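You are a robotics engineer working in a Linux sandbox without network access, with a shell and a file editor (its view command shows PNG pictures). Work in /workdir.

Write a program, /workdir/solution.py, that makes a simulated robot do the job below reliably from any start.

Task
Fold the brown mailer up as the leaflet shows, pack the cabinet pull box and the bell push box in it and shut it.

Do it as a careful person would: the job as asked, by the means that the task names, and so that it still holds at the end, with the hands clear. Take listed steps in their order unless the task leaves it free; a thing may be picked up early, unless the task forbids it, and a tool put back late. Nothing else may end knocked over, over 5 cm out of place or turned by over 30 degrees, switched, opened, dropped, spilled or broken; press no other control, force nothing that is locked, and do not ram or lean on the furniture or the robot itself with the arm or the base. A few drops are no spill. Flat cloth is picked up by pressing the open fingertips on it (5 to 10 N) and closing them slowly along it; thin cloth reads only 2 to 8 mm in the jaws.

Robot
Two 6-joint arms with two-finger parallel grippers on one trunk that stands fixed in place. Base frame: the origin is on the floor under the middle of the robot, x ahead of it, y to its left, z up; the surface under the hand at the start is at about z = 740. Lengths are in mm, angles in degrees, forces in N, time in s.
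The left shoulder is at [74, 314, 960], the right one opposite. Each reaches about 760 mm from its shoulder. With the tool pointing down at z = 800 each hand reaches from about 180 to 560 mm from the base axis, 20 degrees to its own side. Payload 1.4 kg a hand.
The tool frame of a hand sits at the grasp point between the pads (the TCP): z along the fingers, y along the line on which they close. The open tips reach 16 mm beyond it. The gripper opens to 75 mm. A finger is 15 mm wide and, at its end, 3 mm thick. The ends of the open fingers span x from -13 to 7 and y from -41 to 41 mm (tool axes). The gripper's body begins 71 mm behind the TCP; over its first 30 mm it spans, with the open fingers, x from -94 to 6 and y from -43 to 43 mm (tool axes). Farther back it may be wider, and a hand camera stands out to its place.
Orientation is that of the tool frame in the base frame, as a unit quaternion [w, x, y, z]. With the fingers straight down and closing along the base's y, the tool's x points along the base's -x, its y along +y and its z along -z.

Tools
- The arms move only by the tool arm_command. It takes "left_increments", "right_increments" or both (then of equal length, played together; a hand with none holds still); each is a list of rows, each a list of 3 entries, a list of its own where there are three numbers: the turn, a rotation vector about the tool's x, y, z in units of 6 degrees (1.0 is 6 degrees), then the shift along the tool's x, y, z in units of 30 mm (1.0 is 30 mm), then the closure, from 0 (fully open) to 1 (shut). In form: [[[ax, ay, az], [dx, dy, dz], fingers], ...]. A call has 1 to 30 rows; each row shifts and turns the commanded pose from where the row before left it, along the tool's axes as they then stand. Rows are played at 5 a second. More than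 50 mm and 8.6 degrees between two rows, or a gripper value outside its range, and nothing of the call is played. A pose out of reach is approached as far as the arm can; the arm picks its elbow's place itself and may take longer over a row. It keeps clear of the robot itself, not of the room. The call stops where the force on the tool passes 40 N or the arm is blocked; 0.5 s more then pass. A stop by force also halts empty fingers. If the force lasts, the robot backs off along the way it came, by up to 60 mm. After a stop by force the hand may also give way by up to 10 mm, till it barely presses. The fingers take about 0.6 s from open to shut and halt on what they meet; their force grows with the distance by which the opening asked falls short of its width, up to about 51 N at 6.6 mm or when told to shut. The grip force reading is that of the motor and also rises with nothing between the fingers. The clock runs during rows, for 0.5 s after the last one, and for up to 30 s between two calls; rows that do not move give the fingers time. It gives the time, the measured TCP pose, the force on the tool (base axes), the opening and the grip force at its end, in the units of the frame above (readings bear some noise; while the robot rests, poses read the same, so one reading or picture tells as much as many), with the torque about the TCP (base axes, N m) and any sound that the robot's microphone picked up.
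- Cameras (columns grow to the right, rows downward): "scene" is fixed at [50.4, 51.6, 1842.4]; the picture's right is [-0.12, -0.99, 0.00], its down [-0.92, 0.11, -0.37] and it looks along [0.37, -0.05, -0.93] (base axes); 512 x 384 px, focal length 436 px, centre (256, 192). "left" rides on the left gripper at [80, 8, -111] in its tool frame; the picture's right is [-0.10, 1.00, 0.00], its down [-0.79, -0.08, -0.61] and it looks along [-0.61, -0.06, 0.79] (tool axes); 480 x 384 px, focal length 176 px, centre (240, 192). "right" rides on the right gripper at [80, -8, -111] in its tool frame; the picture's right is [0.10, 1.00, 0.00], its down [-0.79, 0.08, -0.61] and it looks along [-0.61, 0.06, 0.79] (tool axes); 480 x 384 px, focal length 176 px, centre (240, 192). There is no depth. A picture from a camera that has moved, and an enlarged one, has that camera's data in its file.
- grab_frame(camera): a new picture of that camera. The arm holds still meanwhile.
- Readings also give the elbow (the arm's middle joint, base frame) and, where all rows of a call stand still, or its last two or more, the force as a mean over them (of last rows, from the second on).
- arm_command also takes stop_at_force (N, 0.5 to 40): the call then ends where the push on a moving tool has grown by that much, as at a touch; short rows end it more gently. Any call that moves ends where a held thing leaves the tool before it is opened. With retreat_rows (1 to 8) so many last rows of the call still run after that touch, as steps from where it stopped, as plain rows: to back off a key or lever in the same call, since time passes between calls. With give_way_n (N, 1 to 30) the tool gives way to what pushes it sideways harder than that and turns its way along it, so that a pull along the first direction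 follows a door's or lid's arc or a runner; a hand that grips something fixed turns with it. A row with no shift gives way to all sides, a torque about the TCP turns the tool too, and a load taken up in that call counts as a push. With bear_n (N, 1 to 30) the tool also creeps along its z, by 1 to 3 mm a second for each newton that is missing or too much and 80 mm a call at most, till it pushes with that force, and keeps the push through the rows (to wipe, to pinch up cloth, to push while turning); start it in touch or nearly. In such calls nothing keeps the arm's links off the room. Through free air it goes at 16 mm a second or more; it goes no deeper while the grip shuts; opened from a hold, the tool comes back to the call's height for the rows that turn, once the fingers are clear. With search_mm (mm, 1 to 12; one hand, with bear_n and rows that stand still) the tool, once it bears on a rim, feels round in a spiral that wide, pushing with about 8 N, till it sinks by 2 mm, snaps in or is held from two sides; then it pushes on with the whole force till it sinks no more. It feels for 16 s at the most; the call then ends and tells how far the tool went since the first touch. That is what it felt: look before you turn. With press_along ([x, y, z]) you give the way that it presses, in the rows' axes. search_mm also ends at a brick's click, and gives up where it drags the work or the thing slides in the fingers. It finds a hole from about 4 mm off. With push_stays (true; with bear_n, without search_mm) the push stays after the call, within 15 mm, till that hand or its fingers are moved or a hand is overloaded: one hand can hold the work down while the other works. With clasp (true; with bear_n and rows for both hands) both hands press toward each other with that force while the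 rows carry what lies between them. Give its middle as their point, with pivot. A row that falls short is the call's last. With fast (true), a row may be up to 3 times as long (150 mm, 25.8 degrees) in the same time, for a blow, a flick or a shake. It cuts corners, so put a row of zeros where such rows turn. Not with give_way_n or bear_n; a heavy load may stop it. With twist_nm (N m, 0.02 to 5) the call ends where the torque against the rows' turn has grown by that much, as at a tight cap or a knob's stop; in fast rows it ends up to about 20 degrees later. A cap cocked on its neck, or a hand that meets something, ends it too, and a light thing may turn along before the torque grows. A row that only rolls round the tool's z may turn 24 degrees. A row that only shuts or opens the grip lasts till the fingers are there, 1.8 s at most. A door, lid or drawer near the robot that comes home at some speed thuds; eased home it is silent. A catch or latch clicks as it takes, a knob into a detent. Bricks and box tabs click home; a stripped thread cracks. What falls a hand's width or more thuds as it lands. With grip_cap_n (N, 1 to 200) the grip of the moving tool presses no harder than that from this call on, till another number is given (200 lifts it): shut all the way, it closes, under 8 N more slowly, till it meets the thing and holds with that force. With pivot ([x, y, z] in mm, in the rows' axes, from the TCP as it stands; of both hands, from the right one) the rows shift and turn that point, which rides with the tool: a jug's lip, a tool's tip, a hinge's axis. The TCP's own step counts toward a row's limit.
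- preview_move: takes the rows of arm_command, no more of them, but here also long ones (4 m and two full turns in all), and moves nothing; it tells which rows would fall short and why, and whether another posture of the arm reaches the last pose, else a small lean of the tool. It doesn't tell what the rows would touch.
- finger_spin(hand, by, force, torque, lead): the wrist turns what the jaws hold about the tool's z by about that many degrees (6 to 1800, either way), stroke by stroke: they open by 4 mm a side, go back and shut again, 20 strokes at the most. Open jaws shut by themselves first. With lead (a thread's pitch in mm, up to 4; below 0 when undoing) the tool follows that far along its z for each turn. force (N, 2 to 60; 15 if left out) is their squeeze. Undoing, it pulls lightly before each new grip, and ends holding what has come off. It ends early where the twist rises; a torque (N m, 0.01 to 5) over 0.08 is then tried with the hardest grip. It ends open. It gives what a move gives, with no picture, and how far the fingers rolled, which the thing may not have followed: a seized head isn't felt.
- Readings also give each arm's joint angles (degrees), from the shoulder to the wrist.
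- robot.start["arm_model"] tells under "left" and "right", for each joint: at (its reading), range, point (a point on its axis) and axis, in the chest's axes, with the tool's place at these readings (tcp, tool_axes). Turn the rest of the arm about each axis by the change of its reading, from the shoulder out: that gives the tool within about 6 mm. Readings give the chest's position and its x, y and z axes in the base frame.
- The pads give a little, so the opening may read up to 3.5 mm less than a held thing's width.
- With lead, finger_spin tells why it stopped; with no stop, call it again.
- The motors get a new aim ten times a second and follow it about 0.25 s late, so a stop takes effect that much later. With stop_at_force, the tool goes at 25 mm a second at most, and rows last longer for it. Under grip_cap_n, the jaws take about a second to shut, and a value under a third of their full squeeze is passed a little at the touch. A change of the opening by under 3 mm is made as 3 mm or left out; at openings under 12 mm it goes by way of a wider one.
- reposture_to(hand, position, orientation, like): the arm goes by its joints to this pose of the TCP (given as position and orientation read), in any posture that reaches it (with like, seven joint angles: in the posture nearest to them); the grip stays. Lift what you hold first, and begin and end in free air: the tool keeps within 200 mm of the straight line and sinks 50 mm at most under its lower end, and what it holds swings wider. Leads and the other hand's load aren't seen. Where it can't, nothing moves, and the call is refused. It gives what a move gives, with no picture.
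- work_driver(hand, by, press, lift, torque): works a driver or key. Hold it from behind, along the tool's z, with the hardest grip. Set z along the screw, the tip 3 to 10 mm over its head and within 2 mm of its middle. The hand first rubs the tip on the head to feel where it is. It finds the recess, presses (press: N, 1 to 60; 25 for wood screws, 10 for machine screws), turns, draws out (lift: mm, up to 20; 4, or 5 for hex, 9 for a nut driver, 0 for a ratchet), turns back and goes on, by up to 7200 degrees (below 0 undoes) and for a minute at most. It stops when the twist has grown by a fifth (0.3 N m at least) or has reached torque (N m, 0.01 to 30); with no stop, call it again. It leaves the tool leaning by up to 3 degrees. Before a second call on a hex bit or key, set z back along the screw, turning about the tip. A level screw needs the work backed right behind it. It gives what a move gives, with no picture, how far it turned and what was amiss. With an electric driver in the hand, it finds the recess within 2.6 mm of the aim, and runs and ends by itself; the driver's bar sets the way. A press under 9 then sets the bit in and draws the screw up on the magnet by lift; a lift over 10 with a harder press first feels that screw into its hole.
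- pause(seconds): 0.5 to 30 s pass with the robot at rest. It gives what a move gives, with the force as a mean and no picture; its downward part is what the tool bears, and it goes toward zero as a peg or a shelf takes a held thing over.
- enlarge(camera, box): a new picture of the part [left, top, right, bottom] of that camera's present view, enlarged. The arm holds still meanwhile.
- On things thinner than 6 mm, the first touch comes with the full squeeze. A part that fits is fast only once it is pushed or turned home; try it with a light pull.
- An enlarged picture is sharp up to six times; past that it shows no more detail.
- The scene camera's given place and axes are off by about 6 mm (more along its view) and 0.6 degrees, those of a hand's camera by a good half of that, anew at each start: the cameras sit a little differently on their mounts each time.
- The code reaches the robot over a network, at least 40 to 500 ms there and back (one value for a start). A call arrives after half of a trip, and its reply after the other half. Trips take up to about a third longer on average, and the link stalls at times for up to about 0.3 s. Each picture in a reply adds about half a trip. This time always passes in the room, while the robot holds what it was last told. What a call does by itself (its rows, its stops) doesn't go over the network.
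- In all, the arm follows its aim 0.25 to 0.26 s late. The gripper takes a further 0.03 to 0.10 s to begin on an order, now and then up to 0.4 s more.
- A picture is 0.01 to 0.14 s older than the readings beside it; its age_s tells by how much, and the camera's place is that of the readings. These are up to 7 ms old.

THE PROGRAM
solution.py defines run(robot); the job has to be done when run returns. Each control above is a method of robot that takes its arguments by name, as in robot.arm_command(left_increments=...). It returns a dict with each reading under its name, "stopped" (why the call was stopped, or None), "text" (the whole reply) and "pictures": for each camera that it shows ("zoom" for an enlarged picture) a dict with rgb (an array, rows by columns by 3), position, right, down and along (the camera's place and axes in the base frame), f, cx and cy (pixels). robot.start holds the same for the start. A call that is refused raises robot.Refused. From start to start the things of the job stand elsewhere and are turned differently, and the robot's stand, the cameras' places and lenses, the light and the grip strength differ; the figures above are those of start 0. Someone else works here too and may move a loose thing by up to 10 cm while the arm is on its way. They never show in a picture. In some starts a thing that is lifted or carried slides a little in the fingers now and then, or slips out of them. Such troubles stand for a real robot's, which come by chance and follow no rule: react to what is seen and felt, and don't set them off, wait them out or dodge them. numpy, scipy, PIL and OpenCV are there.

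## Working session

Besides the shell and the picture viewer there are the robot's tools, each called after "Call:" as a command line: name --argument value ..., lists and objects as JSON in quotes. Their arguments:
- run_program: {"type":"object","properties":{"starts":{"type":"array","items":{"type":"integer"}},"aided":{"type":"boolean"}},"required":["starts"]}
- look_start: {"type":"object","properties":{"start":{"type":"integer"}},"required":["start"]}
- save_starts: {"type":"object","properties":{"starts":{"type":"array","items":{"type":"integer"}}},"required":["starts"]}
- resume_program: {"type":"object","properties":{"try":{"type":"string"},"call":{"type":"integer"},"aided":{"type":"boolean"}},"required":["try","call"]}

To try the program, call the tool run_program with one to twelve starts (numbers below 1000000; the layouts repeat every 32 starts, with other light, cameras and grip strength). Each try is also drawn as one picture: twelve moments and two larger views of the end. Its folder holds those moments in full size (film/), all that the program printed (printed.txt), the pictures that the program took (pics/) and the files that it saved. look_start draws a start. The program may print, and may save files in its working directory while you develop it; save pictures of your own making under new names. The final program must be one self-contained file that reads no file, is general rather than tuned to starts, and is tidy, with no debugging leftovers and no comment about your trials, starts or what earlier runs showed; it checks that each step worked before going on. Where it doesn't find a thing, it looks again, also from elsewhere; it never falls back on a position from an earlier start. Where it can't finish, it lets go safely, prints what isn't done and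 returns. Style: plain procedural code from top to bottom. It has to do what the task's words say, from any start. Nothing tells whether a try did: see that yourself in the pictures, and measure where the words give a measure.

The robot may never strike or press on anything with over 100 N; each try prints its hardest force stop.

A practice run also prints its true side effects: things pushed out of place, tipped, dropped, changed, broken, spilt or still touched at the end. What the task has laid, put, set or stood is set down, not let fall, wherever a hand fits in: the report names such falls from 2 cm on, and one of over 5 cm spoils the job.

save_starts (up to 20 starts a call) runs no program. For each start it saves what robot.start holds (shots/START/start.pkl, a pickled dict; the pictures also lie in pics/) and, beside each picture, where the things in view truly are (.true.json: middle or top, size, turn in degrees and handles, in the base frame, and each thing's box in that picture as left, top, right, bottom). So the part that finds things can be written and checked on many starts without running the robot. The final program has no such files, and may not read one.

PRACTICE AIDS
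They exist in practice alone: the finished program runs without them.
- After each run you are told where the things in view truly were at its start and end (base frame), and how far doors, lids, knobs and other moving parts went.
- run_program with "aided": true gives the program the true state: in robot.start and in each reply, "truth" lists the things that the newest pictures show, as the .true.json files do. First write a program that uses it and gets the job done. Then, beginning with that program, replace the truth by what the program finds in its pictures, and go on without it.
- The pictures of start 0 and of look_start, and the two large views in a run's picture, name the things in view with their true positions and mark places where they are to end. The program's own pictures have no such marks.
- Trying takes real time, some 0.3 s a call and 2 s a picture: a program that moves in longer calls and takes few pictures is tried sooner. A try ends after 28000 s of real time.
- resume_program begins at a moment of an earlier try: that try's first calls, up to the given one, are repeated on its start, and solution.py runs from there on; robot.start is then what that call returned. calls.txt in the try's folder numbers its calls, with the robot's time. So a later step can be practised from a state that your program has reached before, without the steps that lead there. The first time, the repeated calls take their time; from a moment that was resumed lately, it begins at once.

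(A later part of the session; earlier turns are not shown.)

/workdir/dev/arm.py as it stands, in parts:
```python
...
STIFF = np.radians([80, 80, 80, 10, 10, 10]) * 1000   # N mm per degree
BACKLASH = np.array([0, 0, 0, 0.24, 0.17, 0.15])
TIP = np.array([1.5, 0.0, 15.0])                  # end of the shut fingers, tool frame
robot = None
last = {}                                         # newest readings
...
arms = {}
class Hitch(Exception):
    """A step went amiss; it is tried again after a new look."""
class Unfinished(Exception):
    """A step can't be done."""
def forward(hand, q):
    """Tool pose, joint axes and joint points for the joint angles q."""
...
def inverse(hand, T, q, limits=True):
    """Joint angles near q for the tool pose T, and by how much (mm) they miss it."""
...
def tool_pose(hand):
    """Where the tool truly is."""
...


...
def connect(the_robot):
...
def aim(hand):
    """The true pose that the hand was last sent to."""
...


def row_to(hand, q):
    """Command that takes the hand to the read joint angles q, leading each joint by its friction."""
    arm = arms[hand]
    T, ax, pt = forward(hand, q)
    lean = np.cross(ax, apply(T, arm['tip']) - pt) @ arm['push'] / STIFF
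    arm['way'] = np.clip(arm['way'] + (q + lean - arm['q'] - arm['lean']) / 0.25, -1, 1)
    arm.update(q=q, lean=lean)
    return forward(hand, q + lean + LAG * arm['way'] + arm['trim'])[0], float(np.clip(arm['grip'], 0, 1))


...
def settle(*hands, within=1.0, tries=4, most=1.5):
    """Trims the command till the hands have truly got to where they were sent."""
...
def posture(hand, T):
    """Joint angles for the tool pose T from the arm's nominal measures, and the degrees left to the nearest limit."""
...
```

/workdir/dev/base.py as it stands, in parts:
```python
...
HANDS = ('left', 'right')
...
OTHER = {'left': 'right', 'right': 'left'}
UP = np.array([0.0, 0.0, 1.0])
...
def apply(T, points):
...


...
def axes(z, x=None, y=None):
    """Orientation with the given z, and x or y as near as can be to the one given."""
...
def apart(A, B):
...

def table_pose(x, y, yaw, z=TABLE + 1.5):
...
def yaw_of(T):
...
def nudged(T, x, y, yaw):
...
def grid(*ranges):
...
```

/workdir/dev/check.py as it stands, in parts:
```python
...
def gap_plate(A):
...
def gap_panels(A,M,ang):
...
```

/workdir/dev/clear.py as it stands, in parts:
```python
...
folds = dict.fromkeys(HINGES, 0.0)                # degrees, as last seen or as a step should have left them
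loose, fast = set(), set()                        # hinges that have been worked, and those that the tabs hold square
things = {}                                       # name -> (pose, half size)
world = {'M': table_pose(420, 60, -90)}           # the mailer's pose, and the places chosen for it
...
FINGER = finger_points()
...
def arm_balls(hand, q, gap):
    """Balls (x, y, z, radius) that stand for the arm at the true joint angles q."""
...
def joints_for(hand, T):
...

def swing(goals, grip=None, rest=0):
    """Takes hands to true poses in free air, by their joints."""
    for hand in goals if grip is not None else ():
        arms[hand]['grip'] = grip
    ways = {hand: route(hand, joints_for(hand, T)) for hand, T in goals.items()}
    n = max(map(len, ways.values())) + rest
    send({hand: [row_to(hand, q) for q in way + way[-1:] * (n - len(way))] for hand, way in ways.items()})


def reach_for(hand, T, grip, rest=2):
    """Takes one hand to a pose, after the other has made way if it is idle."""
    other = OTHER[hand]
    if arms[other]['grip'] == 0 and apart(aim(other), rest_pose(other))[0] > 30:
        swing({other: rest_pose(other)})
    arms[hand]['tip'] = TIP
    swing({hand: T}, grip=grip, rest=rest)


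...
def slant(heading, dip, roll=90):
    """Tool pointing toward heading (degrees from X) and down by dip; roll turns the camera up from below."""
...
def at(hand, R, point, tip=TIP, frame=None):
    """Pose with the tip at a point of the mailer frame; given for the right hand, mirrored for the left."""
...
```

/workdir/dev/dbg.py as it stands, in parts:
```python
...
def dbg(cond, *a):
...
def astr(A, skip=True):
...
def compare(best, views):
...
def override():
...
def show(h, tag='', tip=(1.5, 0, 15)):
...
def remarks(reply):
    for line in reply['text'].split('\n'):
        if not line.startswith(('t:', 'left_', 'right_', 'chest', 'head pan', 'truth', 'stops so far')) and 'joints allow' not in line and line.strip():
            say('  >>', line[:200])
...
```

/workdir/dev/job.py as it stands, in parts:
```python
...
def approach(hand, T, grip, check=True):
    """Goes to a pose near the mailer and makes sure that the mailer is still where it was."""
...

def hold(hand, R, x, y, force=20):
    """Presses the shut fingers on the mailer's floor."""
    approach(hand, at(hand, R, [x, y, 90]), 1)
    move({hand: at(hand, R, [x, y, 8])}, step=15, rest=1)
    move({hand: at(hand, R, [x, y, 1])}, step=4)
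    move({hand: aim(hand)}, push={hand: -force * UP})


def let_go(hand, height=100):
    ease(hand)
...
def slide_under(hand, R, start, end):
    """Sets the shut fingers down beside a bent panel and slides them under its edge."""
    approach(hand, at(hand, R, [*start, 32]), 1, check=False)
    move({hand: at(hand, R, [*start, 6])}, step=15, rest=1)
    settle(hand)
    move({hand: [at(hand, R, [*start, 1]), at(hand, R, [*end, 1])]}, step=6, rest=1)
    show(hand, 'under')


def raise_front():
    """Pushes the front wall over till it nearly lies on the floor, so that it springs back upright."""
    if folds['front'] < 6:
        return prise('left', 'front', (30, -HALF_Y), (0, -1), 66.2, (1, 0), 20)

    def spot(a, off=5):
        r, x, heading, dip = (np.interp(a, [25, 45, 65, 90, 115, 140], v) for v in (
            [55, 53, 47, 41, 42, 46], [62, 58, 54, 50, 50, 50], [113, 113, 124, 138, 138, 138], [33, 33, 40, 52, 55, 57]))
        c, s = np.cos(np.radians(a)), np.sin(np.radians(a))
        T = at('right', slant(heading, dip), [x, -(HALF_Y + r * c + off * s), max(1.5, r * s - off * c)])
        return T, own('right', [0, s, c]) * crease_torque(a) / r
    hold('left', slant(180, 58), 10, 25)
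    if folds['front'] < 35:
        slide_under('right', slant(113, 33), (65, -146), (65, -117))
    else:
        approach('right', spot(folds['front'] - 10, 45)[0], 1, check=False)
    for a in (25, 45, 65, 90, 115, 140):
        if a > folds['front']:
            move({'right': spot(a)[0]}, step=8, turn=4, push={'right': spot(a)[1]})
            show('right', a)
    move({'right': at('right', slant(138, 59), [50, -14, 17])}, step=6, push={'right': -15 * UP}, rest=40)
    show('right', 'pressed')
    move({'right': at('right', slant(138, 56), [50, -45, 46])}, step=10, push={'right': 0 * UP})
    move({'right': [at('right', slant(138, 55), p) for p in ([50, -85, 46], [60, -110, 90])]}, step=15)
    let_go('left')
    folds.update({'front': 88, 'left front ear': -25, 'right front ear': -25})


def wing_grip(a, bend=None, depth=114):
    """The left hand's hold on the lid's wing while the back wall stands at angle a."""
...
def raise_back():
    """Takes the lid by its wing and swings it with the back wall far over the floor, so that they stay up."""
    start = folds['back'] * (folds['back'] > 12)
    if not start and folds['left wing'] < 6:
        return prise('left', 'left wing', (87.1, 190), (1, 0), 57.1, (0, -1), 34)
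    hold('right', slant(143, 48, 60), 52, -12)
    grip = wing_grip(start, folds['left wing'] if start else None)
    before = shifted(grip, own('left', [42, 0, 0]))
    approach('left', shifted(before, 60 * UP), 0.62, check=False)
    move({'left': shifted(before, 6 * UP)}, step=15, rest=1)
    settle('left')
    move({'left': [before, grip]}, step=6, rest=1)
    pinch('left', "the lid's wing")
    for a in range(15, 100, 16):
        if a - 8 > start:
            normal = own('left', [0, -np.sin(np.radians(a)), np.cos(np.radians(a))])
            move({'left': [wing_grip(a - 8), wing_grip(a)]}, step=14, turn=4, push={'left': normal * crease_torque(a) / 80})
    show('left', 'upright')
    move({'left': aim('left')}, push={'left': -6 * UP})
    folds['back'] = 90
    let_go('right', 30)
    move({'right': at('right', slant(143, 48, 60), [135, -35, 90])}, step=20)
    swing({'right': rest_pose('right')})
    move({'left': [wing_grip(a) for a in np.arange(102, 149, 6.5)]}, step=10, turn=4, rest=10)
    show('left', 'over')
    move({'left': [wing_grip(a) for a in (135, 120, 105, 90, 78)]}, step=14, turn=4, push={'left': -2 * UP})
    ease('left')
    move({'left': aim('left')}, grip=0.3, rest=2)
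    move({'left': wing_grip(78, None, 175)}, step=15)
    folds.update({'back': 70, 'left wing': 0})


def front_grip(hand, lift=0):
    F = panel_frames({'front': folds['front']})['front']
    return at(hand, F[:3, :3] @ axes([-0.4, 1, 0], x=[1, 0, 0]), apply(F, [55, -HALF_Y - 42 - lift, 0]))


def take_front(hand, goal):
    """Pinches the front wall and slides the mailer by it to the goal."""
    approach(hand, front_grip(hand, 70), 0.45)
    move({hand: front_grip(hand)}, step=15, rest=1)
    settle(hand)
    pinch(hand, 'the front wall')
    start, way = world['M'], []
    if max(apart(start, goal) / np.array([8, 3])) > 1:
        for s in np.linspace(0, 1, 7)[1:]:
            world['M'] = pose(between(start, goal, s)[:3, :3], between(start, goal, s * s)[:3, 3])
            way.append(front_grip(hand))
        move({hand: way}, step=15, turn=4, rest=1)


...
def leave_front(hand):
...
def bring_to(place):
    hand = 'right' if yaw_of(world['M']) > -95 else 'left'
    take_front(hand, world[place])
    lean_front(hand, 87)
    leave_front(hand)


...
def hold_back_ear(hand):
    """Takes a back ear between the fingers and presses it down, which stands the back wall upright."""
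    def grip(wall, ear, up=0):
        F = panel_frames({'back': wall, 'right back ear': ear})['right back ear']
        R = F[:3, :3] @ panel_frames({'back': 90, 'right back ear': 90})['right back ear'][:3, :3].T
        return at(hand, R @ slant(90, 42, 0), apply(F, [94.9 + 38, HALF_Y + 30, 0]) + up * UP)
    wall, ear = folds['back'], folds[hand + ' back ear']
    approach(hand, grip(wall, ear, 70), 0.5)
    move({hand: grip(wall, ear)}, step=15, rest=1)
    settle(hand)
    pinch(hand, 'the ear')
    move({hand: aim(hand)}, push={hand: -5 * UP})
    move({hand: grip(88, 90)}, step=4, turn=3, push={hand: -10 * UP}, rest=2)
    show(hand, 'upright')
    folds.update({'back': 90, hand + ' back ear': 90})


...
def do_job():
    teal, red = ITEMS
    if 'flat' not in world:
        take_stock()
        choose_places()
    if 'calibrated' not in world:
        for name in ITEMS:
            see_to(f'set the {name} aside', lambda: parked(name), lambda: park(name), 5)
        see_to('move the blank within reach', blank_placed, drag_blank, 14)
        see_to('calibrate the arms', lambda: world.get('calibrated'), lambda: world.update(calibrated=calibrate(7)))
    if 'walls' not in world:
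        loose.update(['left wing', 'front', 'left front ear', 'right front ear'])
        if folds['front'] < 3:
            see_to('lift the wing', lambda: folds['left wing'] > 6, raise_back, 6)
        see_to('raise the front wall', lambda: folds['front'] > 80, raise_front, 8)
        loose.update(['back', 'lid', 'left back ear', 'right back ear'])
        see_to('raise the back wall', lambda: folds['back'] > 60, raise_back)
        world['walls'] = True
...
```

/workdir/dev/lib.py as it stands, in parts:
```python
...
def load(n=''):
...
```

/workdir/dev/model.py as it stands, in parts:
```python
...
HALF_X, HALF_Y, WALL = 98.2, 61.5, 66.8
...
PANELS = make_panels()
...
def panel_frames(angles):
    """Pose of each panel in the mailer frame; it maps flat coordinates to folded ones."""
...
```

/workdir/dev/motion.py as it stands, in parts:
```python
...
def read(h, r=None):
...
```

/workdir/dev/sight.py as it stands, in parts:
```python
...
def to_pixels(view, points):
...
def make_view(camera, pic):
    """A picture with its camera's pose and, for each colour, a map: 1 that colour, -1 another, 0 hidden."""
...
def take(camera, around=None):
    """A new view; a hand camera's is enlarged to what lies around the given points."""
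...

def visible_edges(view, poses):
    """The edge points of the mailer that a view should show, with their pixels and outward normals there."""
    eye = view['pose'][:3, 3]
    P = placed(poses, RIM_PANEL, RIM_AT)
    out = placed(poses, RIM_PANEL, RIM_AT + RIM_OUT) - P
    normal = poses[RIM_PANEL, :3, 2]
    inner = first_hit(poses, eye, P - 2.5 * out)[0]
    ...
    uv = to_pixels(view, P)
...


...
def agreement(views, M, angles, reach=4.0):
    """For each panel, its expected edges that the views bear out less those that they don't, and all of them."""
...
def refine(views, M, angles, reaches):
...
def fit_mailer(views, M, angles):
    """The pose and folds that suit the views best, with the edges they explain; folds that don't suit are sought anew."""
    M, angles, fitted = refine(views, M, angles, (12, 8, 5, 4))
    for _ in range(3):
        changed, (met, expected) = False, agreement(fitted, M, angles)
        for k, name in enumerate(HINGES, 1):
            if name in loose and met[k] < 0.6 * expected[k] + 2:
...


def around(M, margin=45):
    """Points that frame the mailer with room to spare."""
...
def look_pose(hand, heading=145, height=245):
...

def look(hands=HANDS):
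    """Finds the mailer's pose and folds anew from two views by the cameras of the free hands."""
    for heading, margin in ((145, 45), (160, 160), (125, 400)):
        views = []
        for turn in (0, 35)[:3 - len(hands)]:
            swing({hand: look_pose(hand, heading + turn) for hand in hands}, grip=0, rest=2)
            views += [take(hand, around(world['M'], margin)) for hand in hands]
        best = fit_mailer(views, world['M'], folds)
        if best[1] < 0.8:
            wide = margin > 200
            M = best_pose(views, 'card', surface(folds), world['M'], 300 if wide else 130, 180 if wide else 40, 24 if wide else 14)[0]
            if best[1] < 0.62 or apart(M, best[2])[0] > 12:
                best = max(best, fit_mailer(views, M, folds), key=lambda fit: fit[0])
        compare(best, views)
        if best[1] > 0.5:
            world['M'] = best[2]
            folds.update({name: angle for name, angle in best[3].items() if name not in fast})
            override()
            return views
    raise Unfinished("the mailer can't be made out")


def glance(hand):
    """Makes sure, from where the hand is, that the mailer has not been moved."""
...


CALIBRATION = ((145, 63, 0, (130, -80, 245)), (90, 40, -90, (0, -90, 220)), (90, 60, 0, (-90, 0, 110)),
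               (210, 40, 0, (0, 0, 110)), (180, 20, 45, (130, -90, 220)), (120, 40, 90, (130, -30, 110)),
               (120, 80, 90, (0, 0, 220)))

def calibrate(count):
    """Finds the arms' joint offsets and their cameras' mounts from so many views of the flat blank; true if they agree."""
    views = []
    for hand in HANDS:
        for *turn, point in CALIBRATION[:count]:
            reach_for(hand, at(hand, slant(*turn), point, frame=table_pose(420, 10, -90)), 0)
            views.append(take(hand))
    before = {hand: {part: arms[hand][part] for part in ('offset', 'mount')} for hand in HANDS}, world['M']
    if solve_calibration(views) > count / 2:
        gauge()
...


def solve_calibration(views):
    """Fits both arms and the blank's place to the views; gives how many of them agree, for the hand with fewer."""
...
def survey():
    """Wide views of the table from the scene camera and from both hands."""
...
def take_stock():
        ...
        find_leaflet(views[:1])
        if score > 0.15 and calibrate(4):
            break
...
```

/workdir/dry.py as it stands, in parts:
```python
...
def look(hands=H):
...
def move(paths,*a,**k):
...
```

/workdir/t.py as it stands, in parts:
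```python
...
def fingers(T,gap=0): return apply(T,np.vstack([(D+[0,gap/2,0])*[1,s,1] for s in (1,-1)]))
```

```bash
cd /workdir; for s in 37 62 63; do echo == $s; grep -v "head pan" runs/057_start$s/trace.txt | grep "^look\|HITCH\|UNFIN\|^\[" | tail -14 | cut -c1-210; done
```

```text
== 37
[fold the right ears in @293 t=542 cpu=28]
look #78 0.78 438,16,-89 back=56 front=85.2 LFE=-38 LW=-3 RBE=93 RFE=96
[fold the left ears in @348 t=628 cpu=30]
look #81 0.82 441,7,-90 back=56 front=88.4 LBE=97 LFE=97 LW=-3 RBE=93 RFE=97
[lift the right side @402 t=713 cpu=32]
look #84 0.80 432,12,-89 back=57 front=85.5 LBE=97 LFE=98 LW=-3 RBE=93 RFE=97 RO=31
[lift the left side @436 t=767 cpu=33]
look #87 0.82 430,9,-89 back=58 front=88.8 LBE=97 LFE=98 LO=31 LW=-3 RBE=92 RFE=97 RO=31
[roll the right side in @467 t=817 cpu=35]
   HITCH the right side won't close
look #90 0.00 471,150,-130 back=143.3 front=57 LBE=-19 LFE=91 LO=-11 LW=-40 lid=87 RBE=-39 RFE=31 RO=33  ## TRUE 415,143,741,-109,0 d=52 lid:1 front:88 RW:-12 RFE:97 RBE:92 LW:-4 LFE:98 RO:47 back:72
look #92 0.03 451,158,-117 back=81.4 front=68 LBE=25 LFE=96 LO=21 LW=42 RBE=70 RFE=27 RO=37  ## TRUE 415,143,741,-109,0 d=33 LW:-4 RW:-12 front:88 RFE:97 LBE:96 back:72 RBE:92
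look #94 -0.06 405,21,-93 back=126.4 front=92.8 LBE=-24 LFE=14 LO=41 LW=-9 RBE=83 RFE=175 RO=99 RT=98  ## TRUE 415,143,741,-109,0 d=130 RFE:97 RT:1 front:88 RW:-12 RO:47 RBE:92 LFE:98 back:72 LW:-4
UNFINISHED the mailer can't be made out
== 62
   HITCH the right side won't close
look #94 0.03 430,101,-135 back=78 flap=3 front=39 LBE=-9 LFE=16 LI=3 LO=11 LW=106 RBE=98 RFE=19 RO=57 RT=-12  ## TRUE 391,112,741,-117,0 d=37 RW:-64 front:87 LW:-3 RT:1 LFE:98 RFE:101 LBE:96 back:74
look #96 0.58 396,115,-117 back=74 front=87.4 LBE=99 LFE=98 LI=4 LO=30 RBE=96 RFE=102 RO=49  ## TRUE 391,112,741,-117,0 d=1 RW:-64
[roll the right side in @552 t=1091 cpu=87]
look #99 0.71 435,18,-89 back=68 front=86.3 LBE=97 LFE=98 LI=3 LO=29 RBE=97 RFE=100 RO=48  ## TRUE 428,14,741,-90,0 d=2 RW:-64
   HITCH the right side won't close
look #102 0.69 400,114,-116 back=74 front=86.1 LBE=96 LFE=97 LI=3 LO=29 LW=-3 RBE=96 RFE=99 RO=49  ## TRUE 394,112,741,-117,0 d=2 RW:-66
[roll the right side in @605 t=1196 cpu=103]
look #105 0.74 431,15,-89 back=72 front=87.2 LBE=96 LFE=97 LI=3 LO=29 RBE=96 RFE=100 RO=49  ## TRUE 424,11,741,-90,0 d=1 RW:-66
   HITCH the right side won't close
look #108 0.07 384,76,-120 back=91.7 front=75 LBE=140 LFE=85 LI=3 LO=93 RBE=67 RFE=32 RI=8 RO=53 RT=3  ## TRUE 354,77,741,-108,0 d=25 RW:-66 LFE:96 LBE:95 RBE:79 front:87
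look #110 0.03 409,62,-103 back=91.3 front=4 LBE=98 LFE=87 LI=3 LO=27 RBE=93 RFE=37 RO=85 RT=57  ## TRUE 354,77,741,-108,0 d=49 RW:-66 LFE:96 RT:0 RBE:79
look #112 -0.14 467,66,156 back=87.2 front=126.0 LBE=24 LFE=97 LI=3 LO=61 LW=28 RBE=93 RFE=130 RO=89 RT=31  ## TRUE 354,77,741,-108,0 d=106 RW:-66 RT:0 LW:-3 front:87 RBE:79 RFE:100 RO:35 LBE:95
UNFINISHED the mailer can't be made out
== 63
look #97 0.70 447,171,-120 back=74 front=87.5 LBE=102 LFE=99 LO=28 LW=-5 RBE=97 RFE=101 RO=47
[roll the right side in @557 t=1019 cpu=79]
   HITCH the front wall was missed
look #100 0.69 447,171,-120 back=74 front=87.4 LBE=101 LFE=97 LO=28 LW=-5 RBE=97 RFE=101 RO=47
[roll the right side in @574 t=1048 cpu=84]
   HITCH the front wall was missed
look #103 0.70 447,171,-120 back=74 front=87.5 LBE=101 LFE=98 LO=28 LW=-5 RBE=97 RFE=101 RO=47
[roll the right side in @591 t=1076 cpu=89]
   HITCH the front wall was missed
look #106 0.69 447,172,-120 back=74 front=87.5 LBE=101 LFE=99 LO=28 LW=-5 RBE=97 RFE=101 RO=47
[roll the right side in @608 t=1105 cpu=94]
   HITCH the front wall was missed
look #109 0.70 447,172,-120 back=74 front=87.5 LBE=102 LFE=99 LO=28 LW=-5 RBE=97 RFE=101 RO=47
UNFINISHED roll the right side in
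```

```bash
cd /workdir; cat > t2.py <<'E'
exec(open('/workdir/t.py').read())
def offs(hand,T,push,tip=TIP):
    q,m=posture(hand,T); q=inverse(hand,T,q)[0]; P,ax,pt=forward(hand,q)
    lean=np.cross(ax,apply(P,tip)-pt)@push/STIFF
    return round(m), np.round(apart(P,forward(hand,q+lean)[0])), lean.round(1)
for M in ((430,10,-90),(430,55,-106),(420,0,-86),(445,20,-94)):
  world['M']=table_pose(*M)
  for dip in (42,47,50):
    def grip(wall, ear, up=0):
        F = panel_frames({'back': wall, 'right back ear': ear})['right back ear']
        R = F[:3, :3] @ panel_frames({'back': 90, 'right back ear': 90})['right back ear'][:3, :3].T
        return at('left', R @ slant(90, dip, 0), apply(F, [94.9 + 38, HALF_Y + 30, 0]) + up * UP)
    T=grip(91,90); B=np.c_[fingers(T,3),np.zeros(len(D)*2)]
    A=arm_balls('left',joints_for('left',T),3)[len(FINGER)*2:]
    gp=gap_panels(np.vstack([B,A]),world['M'],{'back':91,'front':87,'left outer':31})
    print(M,dip,offs('left',T,-15*UP),[round(posture('left',grip(w,97,u))[1]) for w in (55,74) for u in (0,70)],{k:round(v) for k,v in gp.items() if k in('lid','left wing','front','back','left outer','left inner')})
world['M']=table_pose(410,110,-56)
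print('hold r',offs('right',at('right',slant(143,48,60),[52,-12,1]),-20*UP), offs('right',at('right',slant(143,48,60),[52,-12,1]),-16*UP))
print('hold l',offs('left',at('left',slant(180,58),[10,25,1]),-20*UP))
for fr in (87,95,100):
  for R,p in ((slant(143,48,60),[52,-12,1]),(slant(150,52,60),[52,-5,1]),(slant(155,55,60),[52,0,1])):
    T=at('right',R,p); B=np.c_[fingers(T,0),np.zeros(len(D)*2)]; A=arm_balls('right',joints_for('right',T),0)[len(FINGER)*2:]
    print(fr,p,offs('right',T,-20*UP)[:2],{k:round(v) for k,v in gap_panels(np.vstack([B,A]),world['M'],{'front':fr,'right front ear':-40,'back':90}).items() if k in('front','right front ear','lid','right wing','back','right back ear')})
E
python3 t2.py
```

```text
(430, 10, -90) 42 (46, array([104.,  20.]), array([ 0. ,  4.5,  3. , 12. , -3.8,  0. ])) [31, 22, 67, 60] {'front': 25, 'back': 33, 'lid': 23, 'left wing': 23, 'left outer': 20, 'left inner': 52}
(430, 10, -90) 47 (50, array([99., 19.]), array([ 0. ,  4.5,  3. , 10.7, -3.4,  0. ])) [22, 13, 66, 53] {'front': 30, 'back': 32, 'lid': 13, 'left wing': 13, 'left outer': 20, 'left inner': 54}
(430, 10, -90) 50 (53, array([96., 18.]), array([ 0. ,  4.5,  3. ,  9.9, -3.1,  0. ])) [16, 8, 61, 48] {'front': 33, 'back': 31, 'lid': 7, 'left wing': 7, 'left outer': 20, 'left inner': 55}
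(430, 55, -106) 42 (43, array([117.,  22.]), array([ 0. ,  4.6,  3.2, 13.9, -0.7,  0. ])) [30, 21, 67, 67] {'front': 25, 'back': 33, 'lid': 23, 'left wing': 23, 'left outer': 20, 'left inner': 52}
(430, 55, -106) 47 (48, array([110.,  20.]), array([ 0. ,  4.6,  3.2, 12.4, -0.6,  0. ])) [19, 11, 69, 59] {'front': 31, 'back': 32, 'lid': 13, 'left wing': 13, 'left outer': 20, 'left inner': 54}
(430, 55, -106) 50 (52, array([105.,  19.]), array([ 0. ,  4.6,  3.2, 11.4, -0.6,  0. ])) [13, 4, 63, 53] {'front': 33, 'back': 31, 'lid': 7, 'left wing': 7, 'left outer': 20, 'left inner': 55}
(420, 0, -86) 42 (46, array([97., 19.]), array([ 0. ,  4.3,  2.9, 11. , -4.7,  0. ])) [36, 26, 65, 58] {'front': 25, 'back': 33, 'lid': 23, 'left wing': 23, 'left outer': 20, 'left inner': 52}
(420, 0, -86) 47 (50, array([93., 18.]), array([ 0. ,  4.3,  2.9,  9.8, -4.2,  0. ])) [27, 18, 65, 51] {'front': 30, 'back': 32, 'lid': 13, 'left wing': 13, 'left outer': 20, 'left inner': 54}
(420, 0, -86) 50 (53, array([90., 17.]), array([ 0. ,  4.3,  2.9,  9.1, -3.9,  0. ])) [22, 13, 61, 47] {'front': 33, 'back': 31, 'lid': 7, 'left wing': 7, 'left outer': 20, 'left inner': 55}
(445, 20, -94) 42 (48, array([112.,  21.]), array([ 0. ,  4.6,  3.1, 12.8, -2.8,  0. ])) [24, 15, 70, 61] {'front': 25, 'back': 33, 'lid': 23, 'left wing': 23, 'left outer': 20, 'left inner': 52}
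(445, 20, -94) 47 (53, array([106.,  19.]), array([ 0. ,  4.7,  3.1, 11.4, -2.6,  0. ])) [14, 6, 61, 52] {'front': 30, 'back': 32, 'lid': 13, 'left wing': 13, 'left outer': 20, 'left inner': 54}
(445, 20, -94) 50 (56, array([101.,  18.]), array([ 0. ,  4.7,  3.1, 10.5, -2.4,  0. ])) [8, 0, 55, 46] {'front': 33, 'back': 31, 'lid': 7, 'left wing': 7, 'left outer': 20, 'left inner': 55}
hold r (45, array([121.,  20.]), array([ 0. ,  6.9,  3.8,  7.1, 11. , -3. ])) (45, array([97., 16.]), array([ 0. ,  5.6,  3. ,  5.7,  8.8, -2.4]))
hold l (54, array([96., 18.]), array([ 0. ,  5.3,  3. ,  7.3, 10.6, -2.8]))
87 [52, -12, 1] (45, array([121.,  20.])) {'front': 13, 'back': 23, 'lid': 13, 'right front ear': 14, 'right back ear': 15, 'right wing': 12}
87 [52, -5, 1] (28, array([114.,  18.])) {'front': 26, 'back': 10, 'lid': 0, 'right front ear': 16, 'right back ear': 4, 'right wing': -6}
87 [52, 0, 1] (17, array([109.,  16.])) {'front': 28, 'back': 3, 'lid': -5, 'right front ear': 11, 'right back ear': 0, 'right wing': -12}
95 [52, -12, 1] (45, array([121.,  20.])) {'front': 6, 'back': 23, 'lid': 13, 'right front ear': 6, 'right back ear': 15, 'right wing': 12}
95 [52, -5, 1] (28, array([114.,  18.])) {'front': 19, 'back': 10, 'lid': 0, 'right front ear': 17, 'right back ear': 4, 'right wing': -6}
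95 [52, 0, 1] (17, array([109.,  16.])) {'front': 28, 'back': 3, 'lid': -5, 'right front ear': 13, 'right back ear': 0, 'right wing': -12}
100 [52, -12, 1] (45, array([121.,  20.])) {'front': 0, 'back': 23, 'lid': 13, 'right front ear': 2, 'right back ear': 15, 'right wing': 12}
100 [52, -5, 1] (28, array([114.,  18.])) {'front': 14, 'back': 10, 'lid': 0, 'right front ear': 14, 'right back ear': 4, 'right wing': -6}
100 [52, 0, 1] (17, array([109.,  16.])) {'front': 23, 'back': 3, 'lid': -5, 'right front ear': 15, 'right back ear': 0, 'right wing': -12}
```

```bash
cd /workdir; cp dev/job.py dev/job_057.py; cp dev/sight.py dev/sight_057.py; python3 - <<'E'
import re
def sub(f,a,b,n=1):
    s=open(f).read(); assert s.count(a)>=1,(f,a); assert n==0 or s.count(a)==n,(f,a,s.count(a)); open(f,'w').write(s.replace(a,b))
A,J,S,C,D='dev/arm.py','dev/job.py','dev/sight.py','dev/clear.py','dev/dbg.py'
# 1 offset cap
sub(A,"""    lean = np.cross(ax, apply(T, arm['tip']) - pt) @ arm['push'] / STIFF
""","""    levers = np.cross(ax, apply(T, arm['tip']) - pt)
    lean = levers @ arm['push'] / STIFF
    lean /= max(1, np.linalg.norm(np.radians(lean) @ levers) / MOST_LEAD)
""")
sub(A,"TIP = np.array([1.5, 0.0, 15.0])","MOST_LEAD = 112                                   # mm that a command may lie beyond the fingertip\nTIP = np.array([1.5, 0.0, 15.0])")
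sub(J,"""    move({hand: grip(88, 90)}, step=4, turn=3, push={hand: -10 * UP}, rest=2)
""","""    move({hand: grip(91, 90)}, step=4, turn=3, push={hand: -10 * UP})
    bear_down(hand, 15)
""")
sub(J,"""def hold(hand, R, x, y, force=20):""",'''def bear_down(hand, force):
    """Presses down with the force, or with a little less if the arm takes that for being blocked."""
    try:
        move({hand: aim(hand)}, push={hand: -force * UP}, rest=2)
    except Hitch:
        move({hand: aim(hand)}, push={hand: -0.75 * force * UP}, rest=2)


def hold(hand, R, x, y):''')
sub(J,"""    move({hand: aim(hand)}, push={hand: -force * UP})


def let_go""","""    bear_down(hand, 20)


def let_go""")
sub(J,"slant(143, 48, 60), 52, -12)","slant(146, 50, 60), 52, -8)")
sub(J,"slant(143, 48, 60), [135, -35, 90]","slant(146, 50, 60), [135, -35, 90]")
sub(J,"for a in range(15, 100, 16):\n        if a - 8 > start:","for a in range(17, 90, 14):\n        if a - 7 > start:")
sub(J,"[wing_grip(a - 8), wing_grip(a)]","[wing_grip(a - 7), wing_grip(a)]")
sub(J,"np.arange(102, 149, 6.5)","np.arange(95.5, 149, 6.5)")
# 2 grip cap
sub(C,"def swing(goals, grip=None, rest=0):","def swing(goals, grip=None, rest=0, **options):")
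sub(C,"for hand, way in ways.items()})","for hand, way in ways.items()}, **options)")
sub(C,"swing({hand: T}, grip=grip, rest=rest)","swing({hand: T}, grip=grip, rest=rest, grip_cap_n=200)")
sub(C,'"""Takes one hand to a pose, after the other has made way if it is idle."""','"""Takes an empty hand to a pose, after the other has made way if it is idle."""')
# 3 calibration
sub(S,'''def calibrate(count):
    """Finds the arms' joint offsets and their cameras' mounts from so many views of the flat blank; true if they agree."""
    views = []
''','''def calibrate(count, enough):
    """Finds the arms' joint offsets and their cameras' mounts from views of the flat blank; true if enough of them agree."""
    views, frame = [], table_pose(*np.clip(apply(world['M'], [0, 55, 0])[:2], [390, -50], [420, 10]), -90)
''')
sub(S,"frame=table_pose(420, 10, -90)), 0)","frame=frame), 0)")
sub(S,"if solve_calibration(views) > count / 2:","if solve_calibration(views) >= enough:")
sub(S,"""    for _ in range(3):
        views = survey()
        world['M'], score""","""    for count, enough in ((4, 3), (7, 3), (7, 2)):
        views = survey()
        world['M'], score""")
sub(S,"calibrate(4):","calibrate(count, enough):")
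sub(J,"calibrate(7)","calibrate(7, 4)")
# 4 slide under
sub(J,"""    move({hand: at(hand, R, [*start, 6])}, step=15, rest=1)
    settle(hand)
    move({hand: [at(hand, R, [*start, 1]), at(hand, R, [*end, 1])]}, step=6, rest=1)
    show(hand, 'under')
""","""    move({hand: at(hand, R, [*start, 8])}, step=15, rest=1)
    settle(hand)
    move({hand: [at(hand, R, [*start, 4]), at(hand, R, [*end, 4])]}, step=6, rest=1)
    show(hand, 'under')
    if apart(aim(hand), tool_pose(hand))[0] > 6:
        move({hand: at(hand, R, [*end, 7])}, rest=2)
        show(hand, 'under again')
        if apart(aim(hand), tool_pose(hand))[0] > 9:
            raise Hitch("the finger won't slide under")
""")
sub(J,"if folds['front'] < 6:\n        return prise","if folds['front'] < 9:\n        return prise")
# 5 hand for the front wall
sub(J,"""def front_grip(hand, lift=0):
    F = panel_frames({'front': folds['front']})['front']
    return at(hand, F[:3, :3] @ axes([-0.4, 1, 0], x=[1, 0, 0]), apply(F, [55, -HALF_Y - 42 - lift, 0]))
""","""def front_grip(hand, lift=0, frame=None):
    F = panel_frames({'front': folds['front']})['front']
    return at(hand, F[:3, :3] @ axes([-0.4, 1, 0], x=[1, 0, 0]), apply(F, [55, -HALF_Y - 42 - lift, 0]), frame=frame)


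def front_margin(hand, goal):
    \"\"\"Degrees that the joints have to spare when the hand brings the mailer to the goal.\"\"\"
    return min(posture(hand, front_grip(hand, lift, M))[1] for M in (world['M'], goal) for lift in (0, 70))
""")
sub(J,"""    approach(hand, front_grip(hand, 70), 0.45)
""","""    if front_margin(hand, goal) < min(2, front_margin(OTHER[hand], goal) - 3):
        take_front(OTHER[hand], goal)
        leave_front(OTHER[hand])
        look()
    approach(hand, front_grip(hand, 70), 0.45)
""")
sub(J,"""    hand = 'right' if yaw_of(world['M']) > -95 else 'left'
""","""    hand = max(HANDS, key=lambda hand: front_margin(hand, world[place]))
""")
sub(D,"'head pan', 'truth'","'truth'"); sub(D,"and 'joints allow' not in line","and 'joints allow' not in line and 'head pan' not in line")
E
grep -n "calibrate" dry.py; sed -n 80,120p dry.py
cat > t2.py <<'E'
exec(open('/workdir/t.py').read())
def offs(hand,T,push,tip=TIP):
    q,m=posture(hand,T); q=inverse(hand,T,q)[0]; P,ax,pt=forward(hand,q); L=np.cross(ax,apply(P,tip)-pt)
    lean=L@push/STIFF
    return round(m), np.round(apart(P,forward(hand,q+lean)[0])), round(np.linalg.norm(np.radians(lean)@L))
for M in ((430,10,-90),(430,55,-106)):
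    world['M']=table_pose(*M)
    F = panel_frames({'back': 91, 'right back ear': 90})['right back ear']
    print(offs('left',at('left',slant(90,42,0),apply(F, [94.9 + 38, HALF_Y + 30, 0])),-15*UP))
world['M']=table_pose(410,110,-56)
print(offs('right',at('right',slant(146,50,60),[52,-8,1]),-20*UP),offs('left',at('left',slant(180,58),[10,25,1]),-20*UP))
folds['front']=87
for M in ((410,110,-56),(410,182,-48),(430,10,-90),(430,55,-106),(447,171,-120),(530,10,-90),(330,10,-90),(430,-90,-90),(430,110,-90),(415,143,-109),(354,77,-108)):
    world['M']=table_pose(*M); print(M,[[round(front_margin(h,table_pose(*G))) for h in HANDS] for G in ((430,10,-90),(430,55,-106))])
for x,y in ((420,10),(390,-50),(390,10),(420,-50)):
    print(x,y,[[round(posture(h,at(h,slant(*t),p,frame=table_pose(x,y,-90)))[1]) for *t,p in CALIBRATION] for h in HANDS],[min(round(gap_plate(arm_balls(h,joints_for(h,at(h,slant(*t),p,frame=table_pose(x,y,-90))),75))) for *t,p in CALIBRATION) for h in HANDS])
E
./b.sh ""; python3 t2.py
```

```text
84:    g['survey'](); g['calibrate'](4)
    m=TR['brown mailer']; W['M']=tp(*m['centre'][:2],m['yaw'])
    for n in g['ITEMS']: fit_item(0,n,0,0)
    L=json.load(open('/workdir/dev/leaflets.json'))[sys.argv[1]]; T=tp(*L,740)
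    TH.update(foot=(T,np.array([210,97,3])),face=(T@g['twist']([0,-20,133,-29.5,0,0]),np.array([210,4,153])))
    g['survey'](); g['calibrate'](4)
g.update(mark=mark,look=look,glance=lambda h:0,take=lambda *a:0,fit_item=fit_item,solve_calibration=lambda v:9,release=release,drag=drag,pick=pick,take_stock=take_stock,slide_bell_box=slide,save=lambda:0,show=lambda *a:0,where=lambda:0)
REC=[]; rmove=g['move']
def move(paths,*a,**k):
    fn=[f.function for f in __import__('inspect').stack(0)[1:6]]
    rmove(paths,*a,**k)
    for h,p in paths.items():
        for T in ([p] if isinstance(p,np.ndarray) else p): REC.append((step[0],fn,h,g['inv'](W['M'])@T,75*(1-g['arms'][h]['grip'])))
rreach=g['reach_for']
def reach_for(h,T,*a):
    rreach(h,T,*a); REC.append((step[0],[f.function for f in __import__('inspect').stack(0)[1:6]],h,g['inv'](W['M'])@T,75*(1-g['arms'][h]['grip'])))
g.update(move=move,reach_for=reach_for)
r=Robot(); G['run'](r); pickle.dump(REC,open('rec.pkl','wb')); print('dry ok, t=',r.s['t'],'calls',r.n)
(47, array([103.,  20.]), 110)
(44, array([116.,  21.]), 124)
(37, array([118.,  19.]), 124) (54, array([96., 18.]), 101)
(410, 110, -56) [[42, 29], [37, 29]]
(410, 182, -48) [[34, 4], [34, 4]]
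(430, 10, -90) [[50, 50], [37, 50]]
(430, 55, -106) [[37, 50], [37, 53]]
(447, 171, -120) [[-1, 8], [-1, 8]]
(530, 10, -90) [[38, 34], [37, 34]]
(330, 10, -90) [[41, 44], [37, 44]]
(430, -90, -90) [[47, 49], [37, 49]]
(430, 110, -90) [[48, 44], [37, 44]]
(415, 143, -109) [[19, 33], [19, 33]]
(354, 77, -108) [[37, 50], [37, 53]]
420 10 [[33, 42, 23, 19, 18, 20, 15], [34, 42, 15, 20, 18, 21, 13]] [77, 77]
390 -50 [[35, 39, 6, 30, 22, 18, 12], [30, 42, 47, 16, 13, 13, 20]] [51, 50]
390 10 [[33, 41, 31, 23, 18, 14, 18], [34, 41, 23, 27, 18, 15, 17]] [50, 50]
420 -50 [[35, 41, -1, 17, 21, 24, 7], [31, 44, 38, 13, 13, 20, 18]] [69, 77]
```

```bash
cd /workdir; python3 - <<'E'
def sub(f,a,b,n=1):
    s=open(f).read(); assert s.count(a)>=1,(f,a); assert n==0 or s.count(a)==n,(f,a,s.count(a)); open(f,'w').write(s.replace(a,b))
A,J,S,C,D='dev/arm.py','dev/job.py','dev/sight.py','dev/clear.py','dev/dbg.py'
sub(J,"    hand = max(HANDS, key=lambda hand: front_margin(hand, world[place]))\n","    hand = 'right' if yaw_of(world['M']) > -95 else 'left'\n")
sub(J,"min(2, front_margin(OTHER[hand], goal) - 3)","min(6, front_margin(OTHER[hand], goal) - 3)")
sub(S,"[390, -50], [420, 10]","[390, -35], [420, 10]")
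sub(S,'''def visible_edges(view, poses):''','''def best_outline(views, M, reach, turn, step):
    """The pose near M at which the mailer's outline covers the most card and the least table."""
    outlines = [apply(F, np.pad(PANELS[name][3], ((0, 0), (0, 1)))) for name, F in panel_frames(folds).items()]
    corners, ends = np.vstack(outlines), np.cumsum([len(outline) for outline in outlines])[:-1]
    cards = [cv2.resize(view['card'], None, fx=1 / 6, fy=1 / 6, interpolation=cv2.INTER_AREA) for view in views]

    def score(T):
        total = 0
        for view, card in zip(views, cards):
            mask = np.zeros(card.shape, np.uint8)
            for polygon in np.split(np.int32(np.clip(to_pixels(view, apply(T, corners)) / 6 - 0.42, -500, 500) * 16), ends):
                cv2.fillPoly(mask, [polygon], 1, shift=4)
            total += card[mask > 0].sum() / view['f'] ** 2
        return total
    span = lambda limit, by: np.arange(-int(limit / by), int(limit / by) + 1) * by
    best = [M]
    while step > 2:
        steps = grid(span(reach, step), span(reach, step), span(turn, step / 2))
        best = sorted((nudged(T, *d) for T in best for d in steps), key=score)[-4:]
        reach, turn, step = step / 2, step / 4, step / 2
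    return best[-1]


def visible_edges(view, poses):''')
s=open(S).read()
a=s.index("def look(hands=HANDS):"); b=s.index("def glance(hand):")
s=s[:a]+'''def look(hands=HANDS):
    """Finds the mailer's pose and folds anew from two views by the cameras of the free hands."""
    for heading, margin in ((145, 45), (160, 200), (125, 120), (145, 400), (130, 120)):
        views = []
        for turn in (0, 35)[:3 - len(hands)]:
            swing({hand: look_pose(hand, heading + turn) for hand in hands}, grip=0, rest=2)
            views += [take(hand, around(world['M'], margin)) for hand in hands]
        best = fit_mailer(views, world['M'], folds, 1)
        M = world['M'] if best[1] > 0.65 else best_outline(views, world['M'], *((280, 180, 40) if margin > 300 else (150, 45, 30)))
        best = max(best, fit_mailer(views, M, folds), key=lambda fit: fit[0])
        compare(best, views)
        if best[1] > 0.5:
            world['M'] = best[2]
            folds.update({name: angle for name, angle in best[3].items() if name not in fast})
            override()
            return views
        if margin > 100:
            world['M'] = M
    raise Unfinished("the mailer can't be made out")


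'''+s[b:]
open(S,'w').write(s)
E
cat > t3.py <<'E'
exec(open('/workdir/dev/lib.py').read())
import time
def setup(e):
    folds.update(e['folds']); loose.clear(); loose.update(e['loose']); fast.clear(); fast.update(e['fast']); world.update(e['world']); things.clear(); things.update(e['things'])
    for h in HANDS: arms[h]['offset'],arms[h]['mount']=e['cal'][h]
def pic(e): return dict(e['pic'],rgb=cv2.imdecode(e['png'],1)[...,::-1])
def view(e):
    setup(e); last.update(e['state']); return make_view(e['cam'],pic(e))
def opened(run):
    L=load(run); st=L['start']
    class R: start=st
    connect(R); return L['log']
E
cat > t4.py <<'E'
exec(open('/workdir/t3.py').read())
for run,ks in (('057_start37',(90,92,94)),('057_start62',(94,108,110,112))):
    L=opened(run)
    for k in ks:
        V=[view(L[k]),view(L[k+1])]; t=time.process_time()
        M=best_outline(V,world['M'],150,45,30); t1=time.process_time()-t
        b=fit_mailer(V,M,dict(folds)); print(run,k,M[:2,3].round(),round(yaw_of(M)),round(t1,1),'->',round(b[1],2),b[2][:2,3].round(),round(yaw_of(b[2])),astr(b[3],False),round(time.process_time()-t,1))
E
python3 t4.py
```

```text
057_start37 90 [430. 144.] -108 0.3 -> 0.65 [421. 150.] -107 back=72 front=88.0 LBE=98 LFE=98 LO=31 LW=-4 RBE=92 RFE=98 RI=3 RO=47 RW=-11 2.0
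057_start37 92 [445. 152.] -112 0.3 -> 0.7 [420. 151.] -107 back=71 front=89.6 LBE=99 LFE=98 LO=31 LW=-3 RBE=93 RFE=105 RO=48 RW=-10 3.2
057_start37 94 [427. 141.] -104 0.3 -> 0.68 [421. 150.] -107 back=72 front=88.0 LBE=98 LFE=99 LO=30 LW=-3 RBE=92 RFE=96 RO=47 RW=-6 1.2
057_start62 94 [397. 109.] -116 0.3 -> 0.68 [396. 114.] -117 back=74 front=86.7 LBE=97 LFE=99 LI=3 LO=30 LW=-3 RBE=96 RFE=100 RO=49 1.1
057_start62 108 [352.  48.] -106 0.3 -> 0.75 [361.  79.] -108 back=74 front=86.8 LBE=96 LFE=96 LO=28 LW=-3 RBE=79 RFE=100 RO=35 2.5
057_start62 110 [363.  63.] -104 0.3 -> 0.59 [359.  79.] -108 back=74 front=87.4 LBE=96 LFE=94 LO=31 LW=-4 RBE=78 RFE=103 RO=35 2.1
057_start62 112 [356.  63.] -106 0.3 -> 0.67 [360.  79.] -108 back=74 front=86.5 LBE=97 LFE=98 LO=29 LW=-3 RBE=79 RFE=99 RO=35 2.3
```

```bash
cd /workdir; python3 - <<'E'
def sub(f,a,b,n=1):
    s=open(f).read(); assert s.count(a)>=1,(f,a); assert n==0 or s.count(a)==n,(f,a,s.count(a)); open(f,'w').write(s.replace(a,b))
sub('dev/sight.py',"""        best = fit_mailer(views, world['M'], folds, 1)
        M = world['M'] if best[1] > 0.65 else best_outline(views, world['M'], *((280, 180, 40) if margin > 300 else (150, 45, 30)))
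        best = max(best, fit_mailer(views, M, folds), key=lambda fit: fit[0])
""","""        best = fit_mailer(views, world['M'], folds)
        if best[1] < 0.75:
            M = best_outline(views, world['M'], *((280, 180, 40) if margin > 300 else (150, 45, 30)))
            best = max(best, fit_mailer(views, M, folds), key=lambda fit: fit[0])
""")
E
cat > t4.py <<'E'
exec(open('/workdir/t3.py').read())
rng=np.random.default_rng(0)
def gl(v,M0):
    M, angles, fitted = refine([v], M0, folds, (8, 5, 4)); met, ex = agreement(fitted, M, angles).sum(1)
    return met/max(ex,1),ex,apart(M,M0)[0]
good=[];bad=[]
for run in ('057_start49','057_start44','057_start63','057_start56'):
    L=opened(run)
    for k,e in enumerate(L):
        if k>45 and e['box'] is None and e['cam'] in HANDS and e['world'].get('calibrated') and any(e['state'][h+'_finger_gap']<72 for h in HANDS):
            v=view(e); g=gl(v,world['M']); r=[]
            for i in range(8):
                a=rng.uniform(0,6.28); d=rng.uniform(25,100); r.append(gl(v,nudged(world['M'],d*np.cos(a),d*np.sin(a),rng.uniform(-5,5))))
            r=np.array(r); ok=r[(r[:,2]<12)]
            print(run[-2:],k,e['cam'][0],np.round(g,2),'| displaced',np.sort(ok[:,0])[::-1][:3].round(2).tolist(), int(r[:,1].min()))
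E
python3 t4.py 2>&1 | sed 's/  */ /g'
```

```text
49 59 l [ 1. 83. 0.5] | displaced [-0.16, -0.22] 58
49 68 l [ 0.9 116.1 4.2] | displaced [-0.09, -0.14, -0.23] 80
49 71 r [ 0.9 230. 1.1] | displaced [-0.18, -0.19] 191
49 74 r [ 0.6 222.4 4.1] | displaced [0.16, -0.18, -0.23] 146
49 77 l [ 0.6 253.9 3. ] | displaced [0.09, -0.08, -0.12] 168
49 80 r [ 0.6 261.7 4.8] | displaced [-0.02, -0.18, -0.18] 159
49 83 l [ 0.6 241.2 3. ] | displaced [-0.17, -0.19, -0.19] 171
49 86 r [ 0.6 285.2 8.3] | displaced [-0.07, -0.13, -0.17] 197
49 89 l [ 0.7 240.6 2.9] | displaced [0.29, -0.02, -0.17] 122
49 92 r [ 0.7 253.3 3.7] | displaced [-0.07, -0.18, -0.22] 162
49 100 r [ 0.6 187.2 3.5] | displaced [0.11, 0.08, -0.03] 138
49 109 r [ 0.8 178.7 3.2] | displaced [0.23, 0.04, 0.02] 157
49 113 r [ 0.8 171. 3.8] | displaced [0.15, -0.03, -0.06] 137
49 117 r [ 0.8 166. 2.8] | displaced [0.22, 0.07, 0.04] 139
49 121 r [ 0.8 165.3 3.2] | displaced [0.12, 0.07, 0.07] 147
44 61 l [ 1. 89.8 1.4] | displaced [] 86
44 67 l [ 1. 116.3 4.6] | displaced [-0.19, -0.21] 87
44 70 r [ 0.9 199.7 0.7] | displaced [-0.26, -0.27] 93
44 73 r [ 0.6 222.3 4.3] | displaced [0.02, -0.07] 118
44 76 l [ 0.6 274.6 4.6] | displaced [-0.11, -0.25, -0.26] 185
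44 79 r [ 0.7 257.7 3.9] | displaced [-0.06, -0.16, -0.18] 153
44 82 l [ 0.6 257.9 6.6] | displaced [-0.13, -0.16, -0.22] 189
44 85 r [ 0.7 245.6 3.8] | displaced [0.0, -0.07, -0.1] 168
44 88 r [ 0.7 283.9 5. ] | displaced [0.2, 0.03, -0.03] 212
44 91 l [ 0.7 271.4 3.5] | displaced [-0.07, -0.19, -0.2] 155
44 94 r [ 0.6 256.2 4.3] | displaced [-0.05, -0.2, -0.23] 165
44 97 l [ 0.8 312.8 1.7] | displaced [0.14, -0.25, -0.26] 145
44 100 l [ 0.8 332. 0.4] | displaced [0.22, 0.15, -0.09] 168
44 108 r [ 0.6 174.3 4.5] | displaced [-0.01, -0.02, -0.03] 126
44 117 r [ 0.8 167.5 3.4] | displaced [0.35, 0.34, 0.07] 118
44 121 r [ 0.7 153.6 3.1] | displaced [0.12, 0.07, 0.04] 132
44 125 r [ 0.7 161.5 6.2] | displaced [0.13, 0.06, 0.05] 134
44 129 r [ 0.6 163. 5.7] | displaced [0.11, 0.1, 0.06] 141
63 52 l [ 1. 84. 0.4] | displaced [] 70
63 61 l [ 0.9 116.3 4.7] | displaced [-0.32, -0.34] 80
63 64 l [ 0.7 167.2 3.2] | displaced [-0.18, -0.31, -0.36] 98
63 67 r [ 0.9 191.2 2.2] | displaced [0.04, -0.15, -0.17] 99
63 70 r [ 0.6 214. 4. ] | displaced [-0.01, -0.24, -0.31] 162
63 73 l [ 0.6 262.5 8.7] | displaced [-0.17, -0.21, -0.25] 176
63 76 r [ 0.5 251. 4.5] | displaced [-0.16] 151
63 79 l [ 0.7 247.3 8.4] | displaced [-0.16, -0.18, -0.31] 161
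63 82 r [ 0.6 270.7 2.4] | displaced [-0.07, -0.08, -0.12] 186
63 85 r [ 0.6 284.3 5.4] | displaced [0.28, -0.06, -0.11] 176
63 88 l [ 0.6 242. 1.1] | displaced [0.13, -0.04, -0.08] 137
63 93 l [ 0.6 299.4 3.3] | displaced [-0.15, -0.17, -0.18] 187
63 96 l [ 0.8 259. 2.5] | displaced [-0.1, -0.12, -0.12] 181
63 99 l [ 0.8 261.2 2.2] | displaced [-0.07, -0.17, -0.23] 184
63 102 l [ 0.8 259.3 1.7] | displaced [-0.18, -0.27, -0.3] 183
63 105 l [ 0.8 258.1 2.1] | displaced [0.36, -0.04, -0.16] 184
63 108 l [ 0.8 262.3 2.5] | displaced [0.22, -0.06, -0.26] 207
56 52 l [ 1. 86. 1.3] | displaced [-0.1] 59
56 61 l [ 1. 118. 4.8] | displaced [] 114
56 64 l [ 1. 129.1 3.9] | displaced [-0.16, -0.31, -0.33] 97
56 67 r [ 0.9 185.3 9.8] | displaced [] 150
56 70 r [ 0.9 216. 6.2] | displaced [-0.15] 134
56 73 r [ 0.6 250.6 7.3] | displaced [-0.3, -0.31] 134
56 76 l [ 0.5 258.5 6.8] | displaced [-0.17, -0.27, -0.3] 158
56 79 r [ 0.7 255. 5.7] | displaced [-0.03, -0.15, -0.16] 156
56 82 l [ 0.7 253.9 7.9] | displaced [-0.17, -0.19, -0.2] 181
56 85 r [ 0.6 290.4 7.7] | displaced [-0.07, -0.09, -0.1] 185
56 88 l [ 0.7 254.7 2.3] | displaced [-0.08, -0.15, -0.15] 148
56 91 l [ 0.6 263.4 2.7] | displaced [0.17, -0.1, -0.11] 181
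56 94 l [ 0.6 242.4 3.1] | displaced [0.09, -0.18, -0.24] 169
56 97 l [ 0.6 286.8 4.1] | displaced [0.19, 0.1, -0.09] 184
56 100 l [ 0.7 253. 3. ] | displaced [0.18, -0.09, -0.12] 187
56 103 l [ 0.7 251.7 3. ] | displaced [0.18, -0.09, -0.12] 178
56 106 l [ 0.7 258.3 2.5] | displaced [-0.08, -0.2, -0.23] 106
56 111 l [ 0.6 249.9 2.6] | displaced [-0.11, -0.12, -0.17] 157
56 114 l [ 0.7 258.7 2.9] | displaced [0.0, -0.12, -0.24] 224
56 117 l [ 0.7 249.6 2.8] | displaced [0.1, -0.13, -0.14] 198
56 120 l [ 0.7 257.2 2.8] | displaced [-0.03, -0.07, -0.26] 120
56 123 l [ 0.7 251.1 3. ] | displaced [0.01, -0.14, -0.16] 182
56 126 l [ 0.6 257.2 2.7] | displaced [-0.23, -0.26] 202
```

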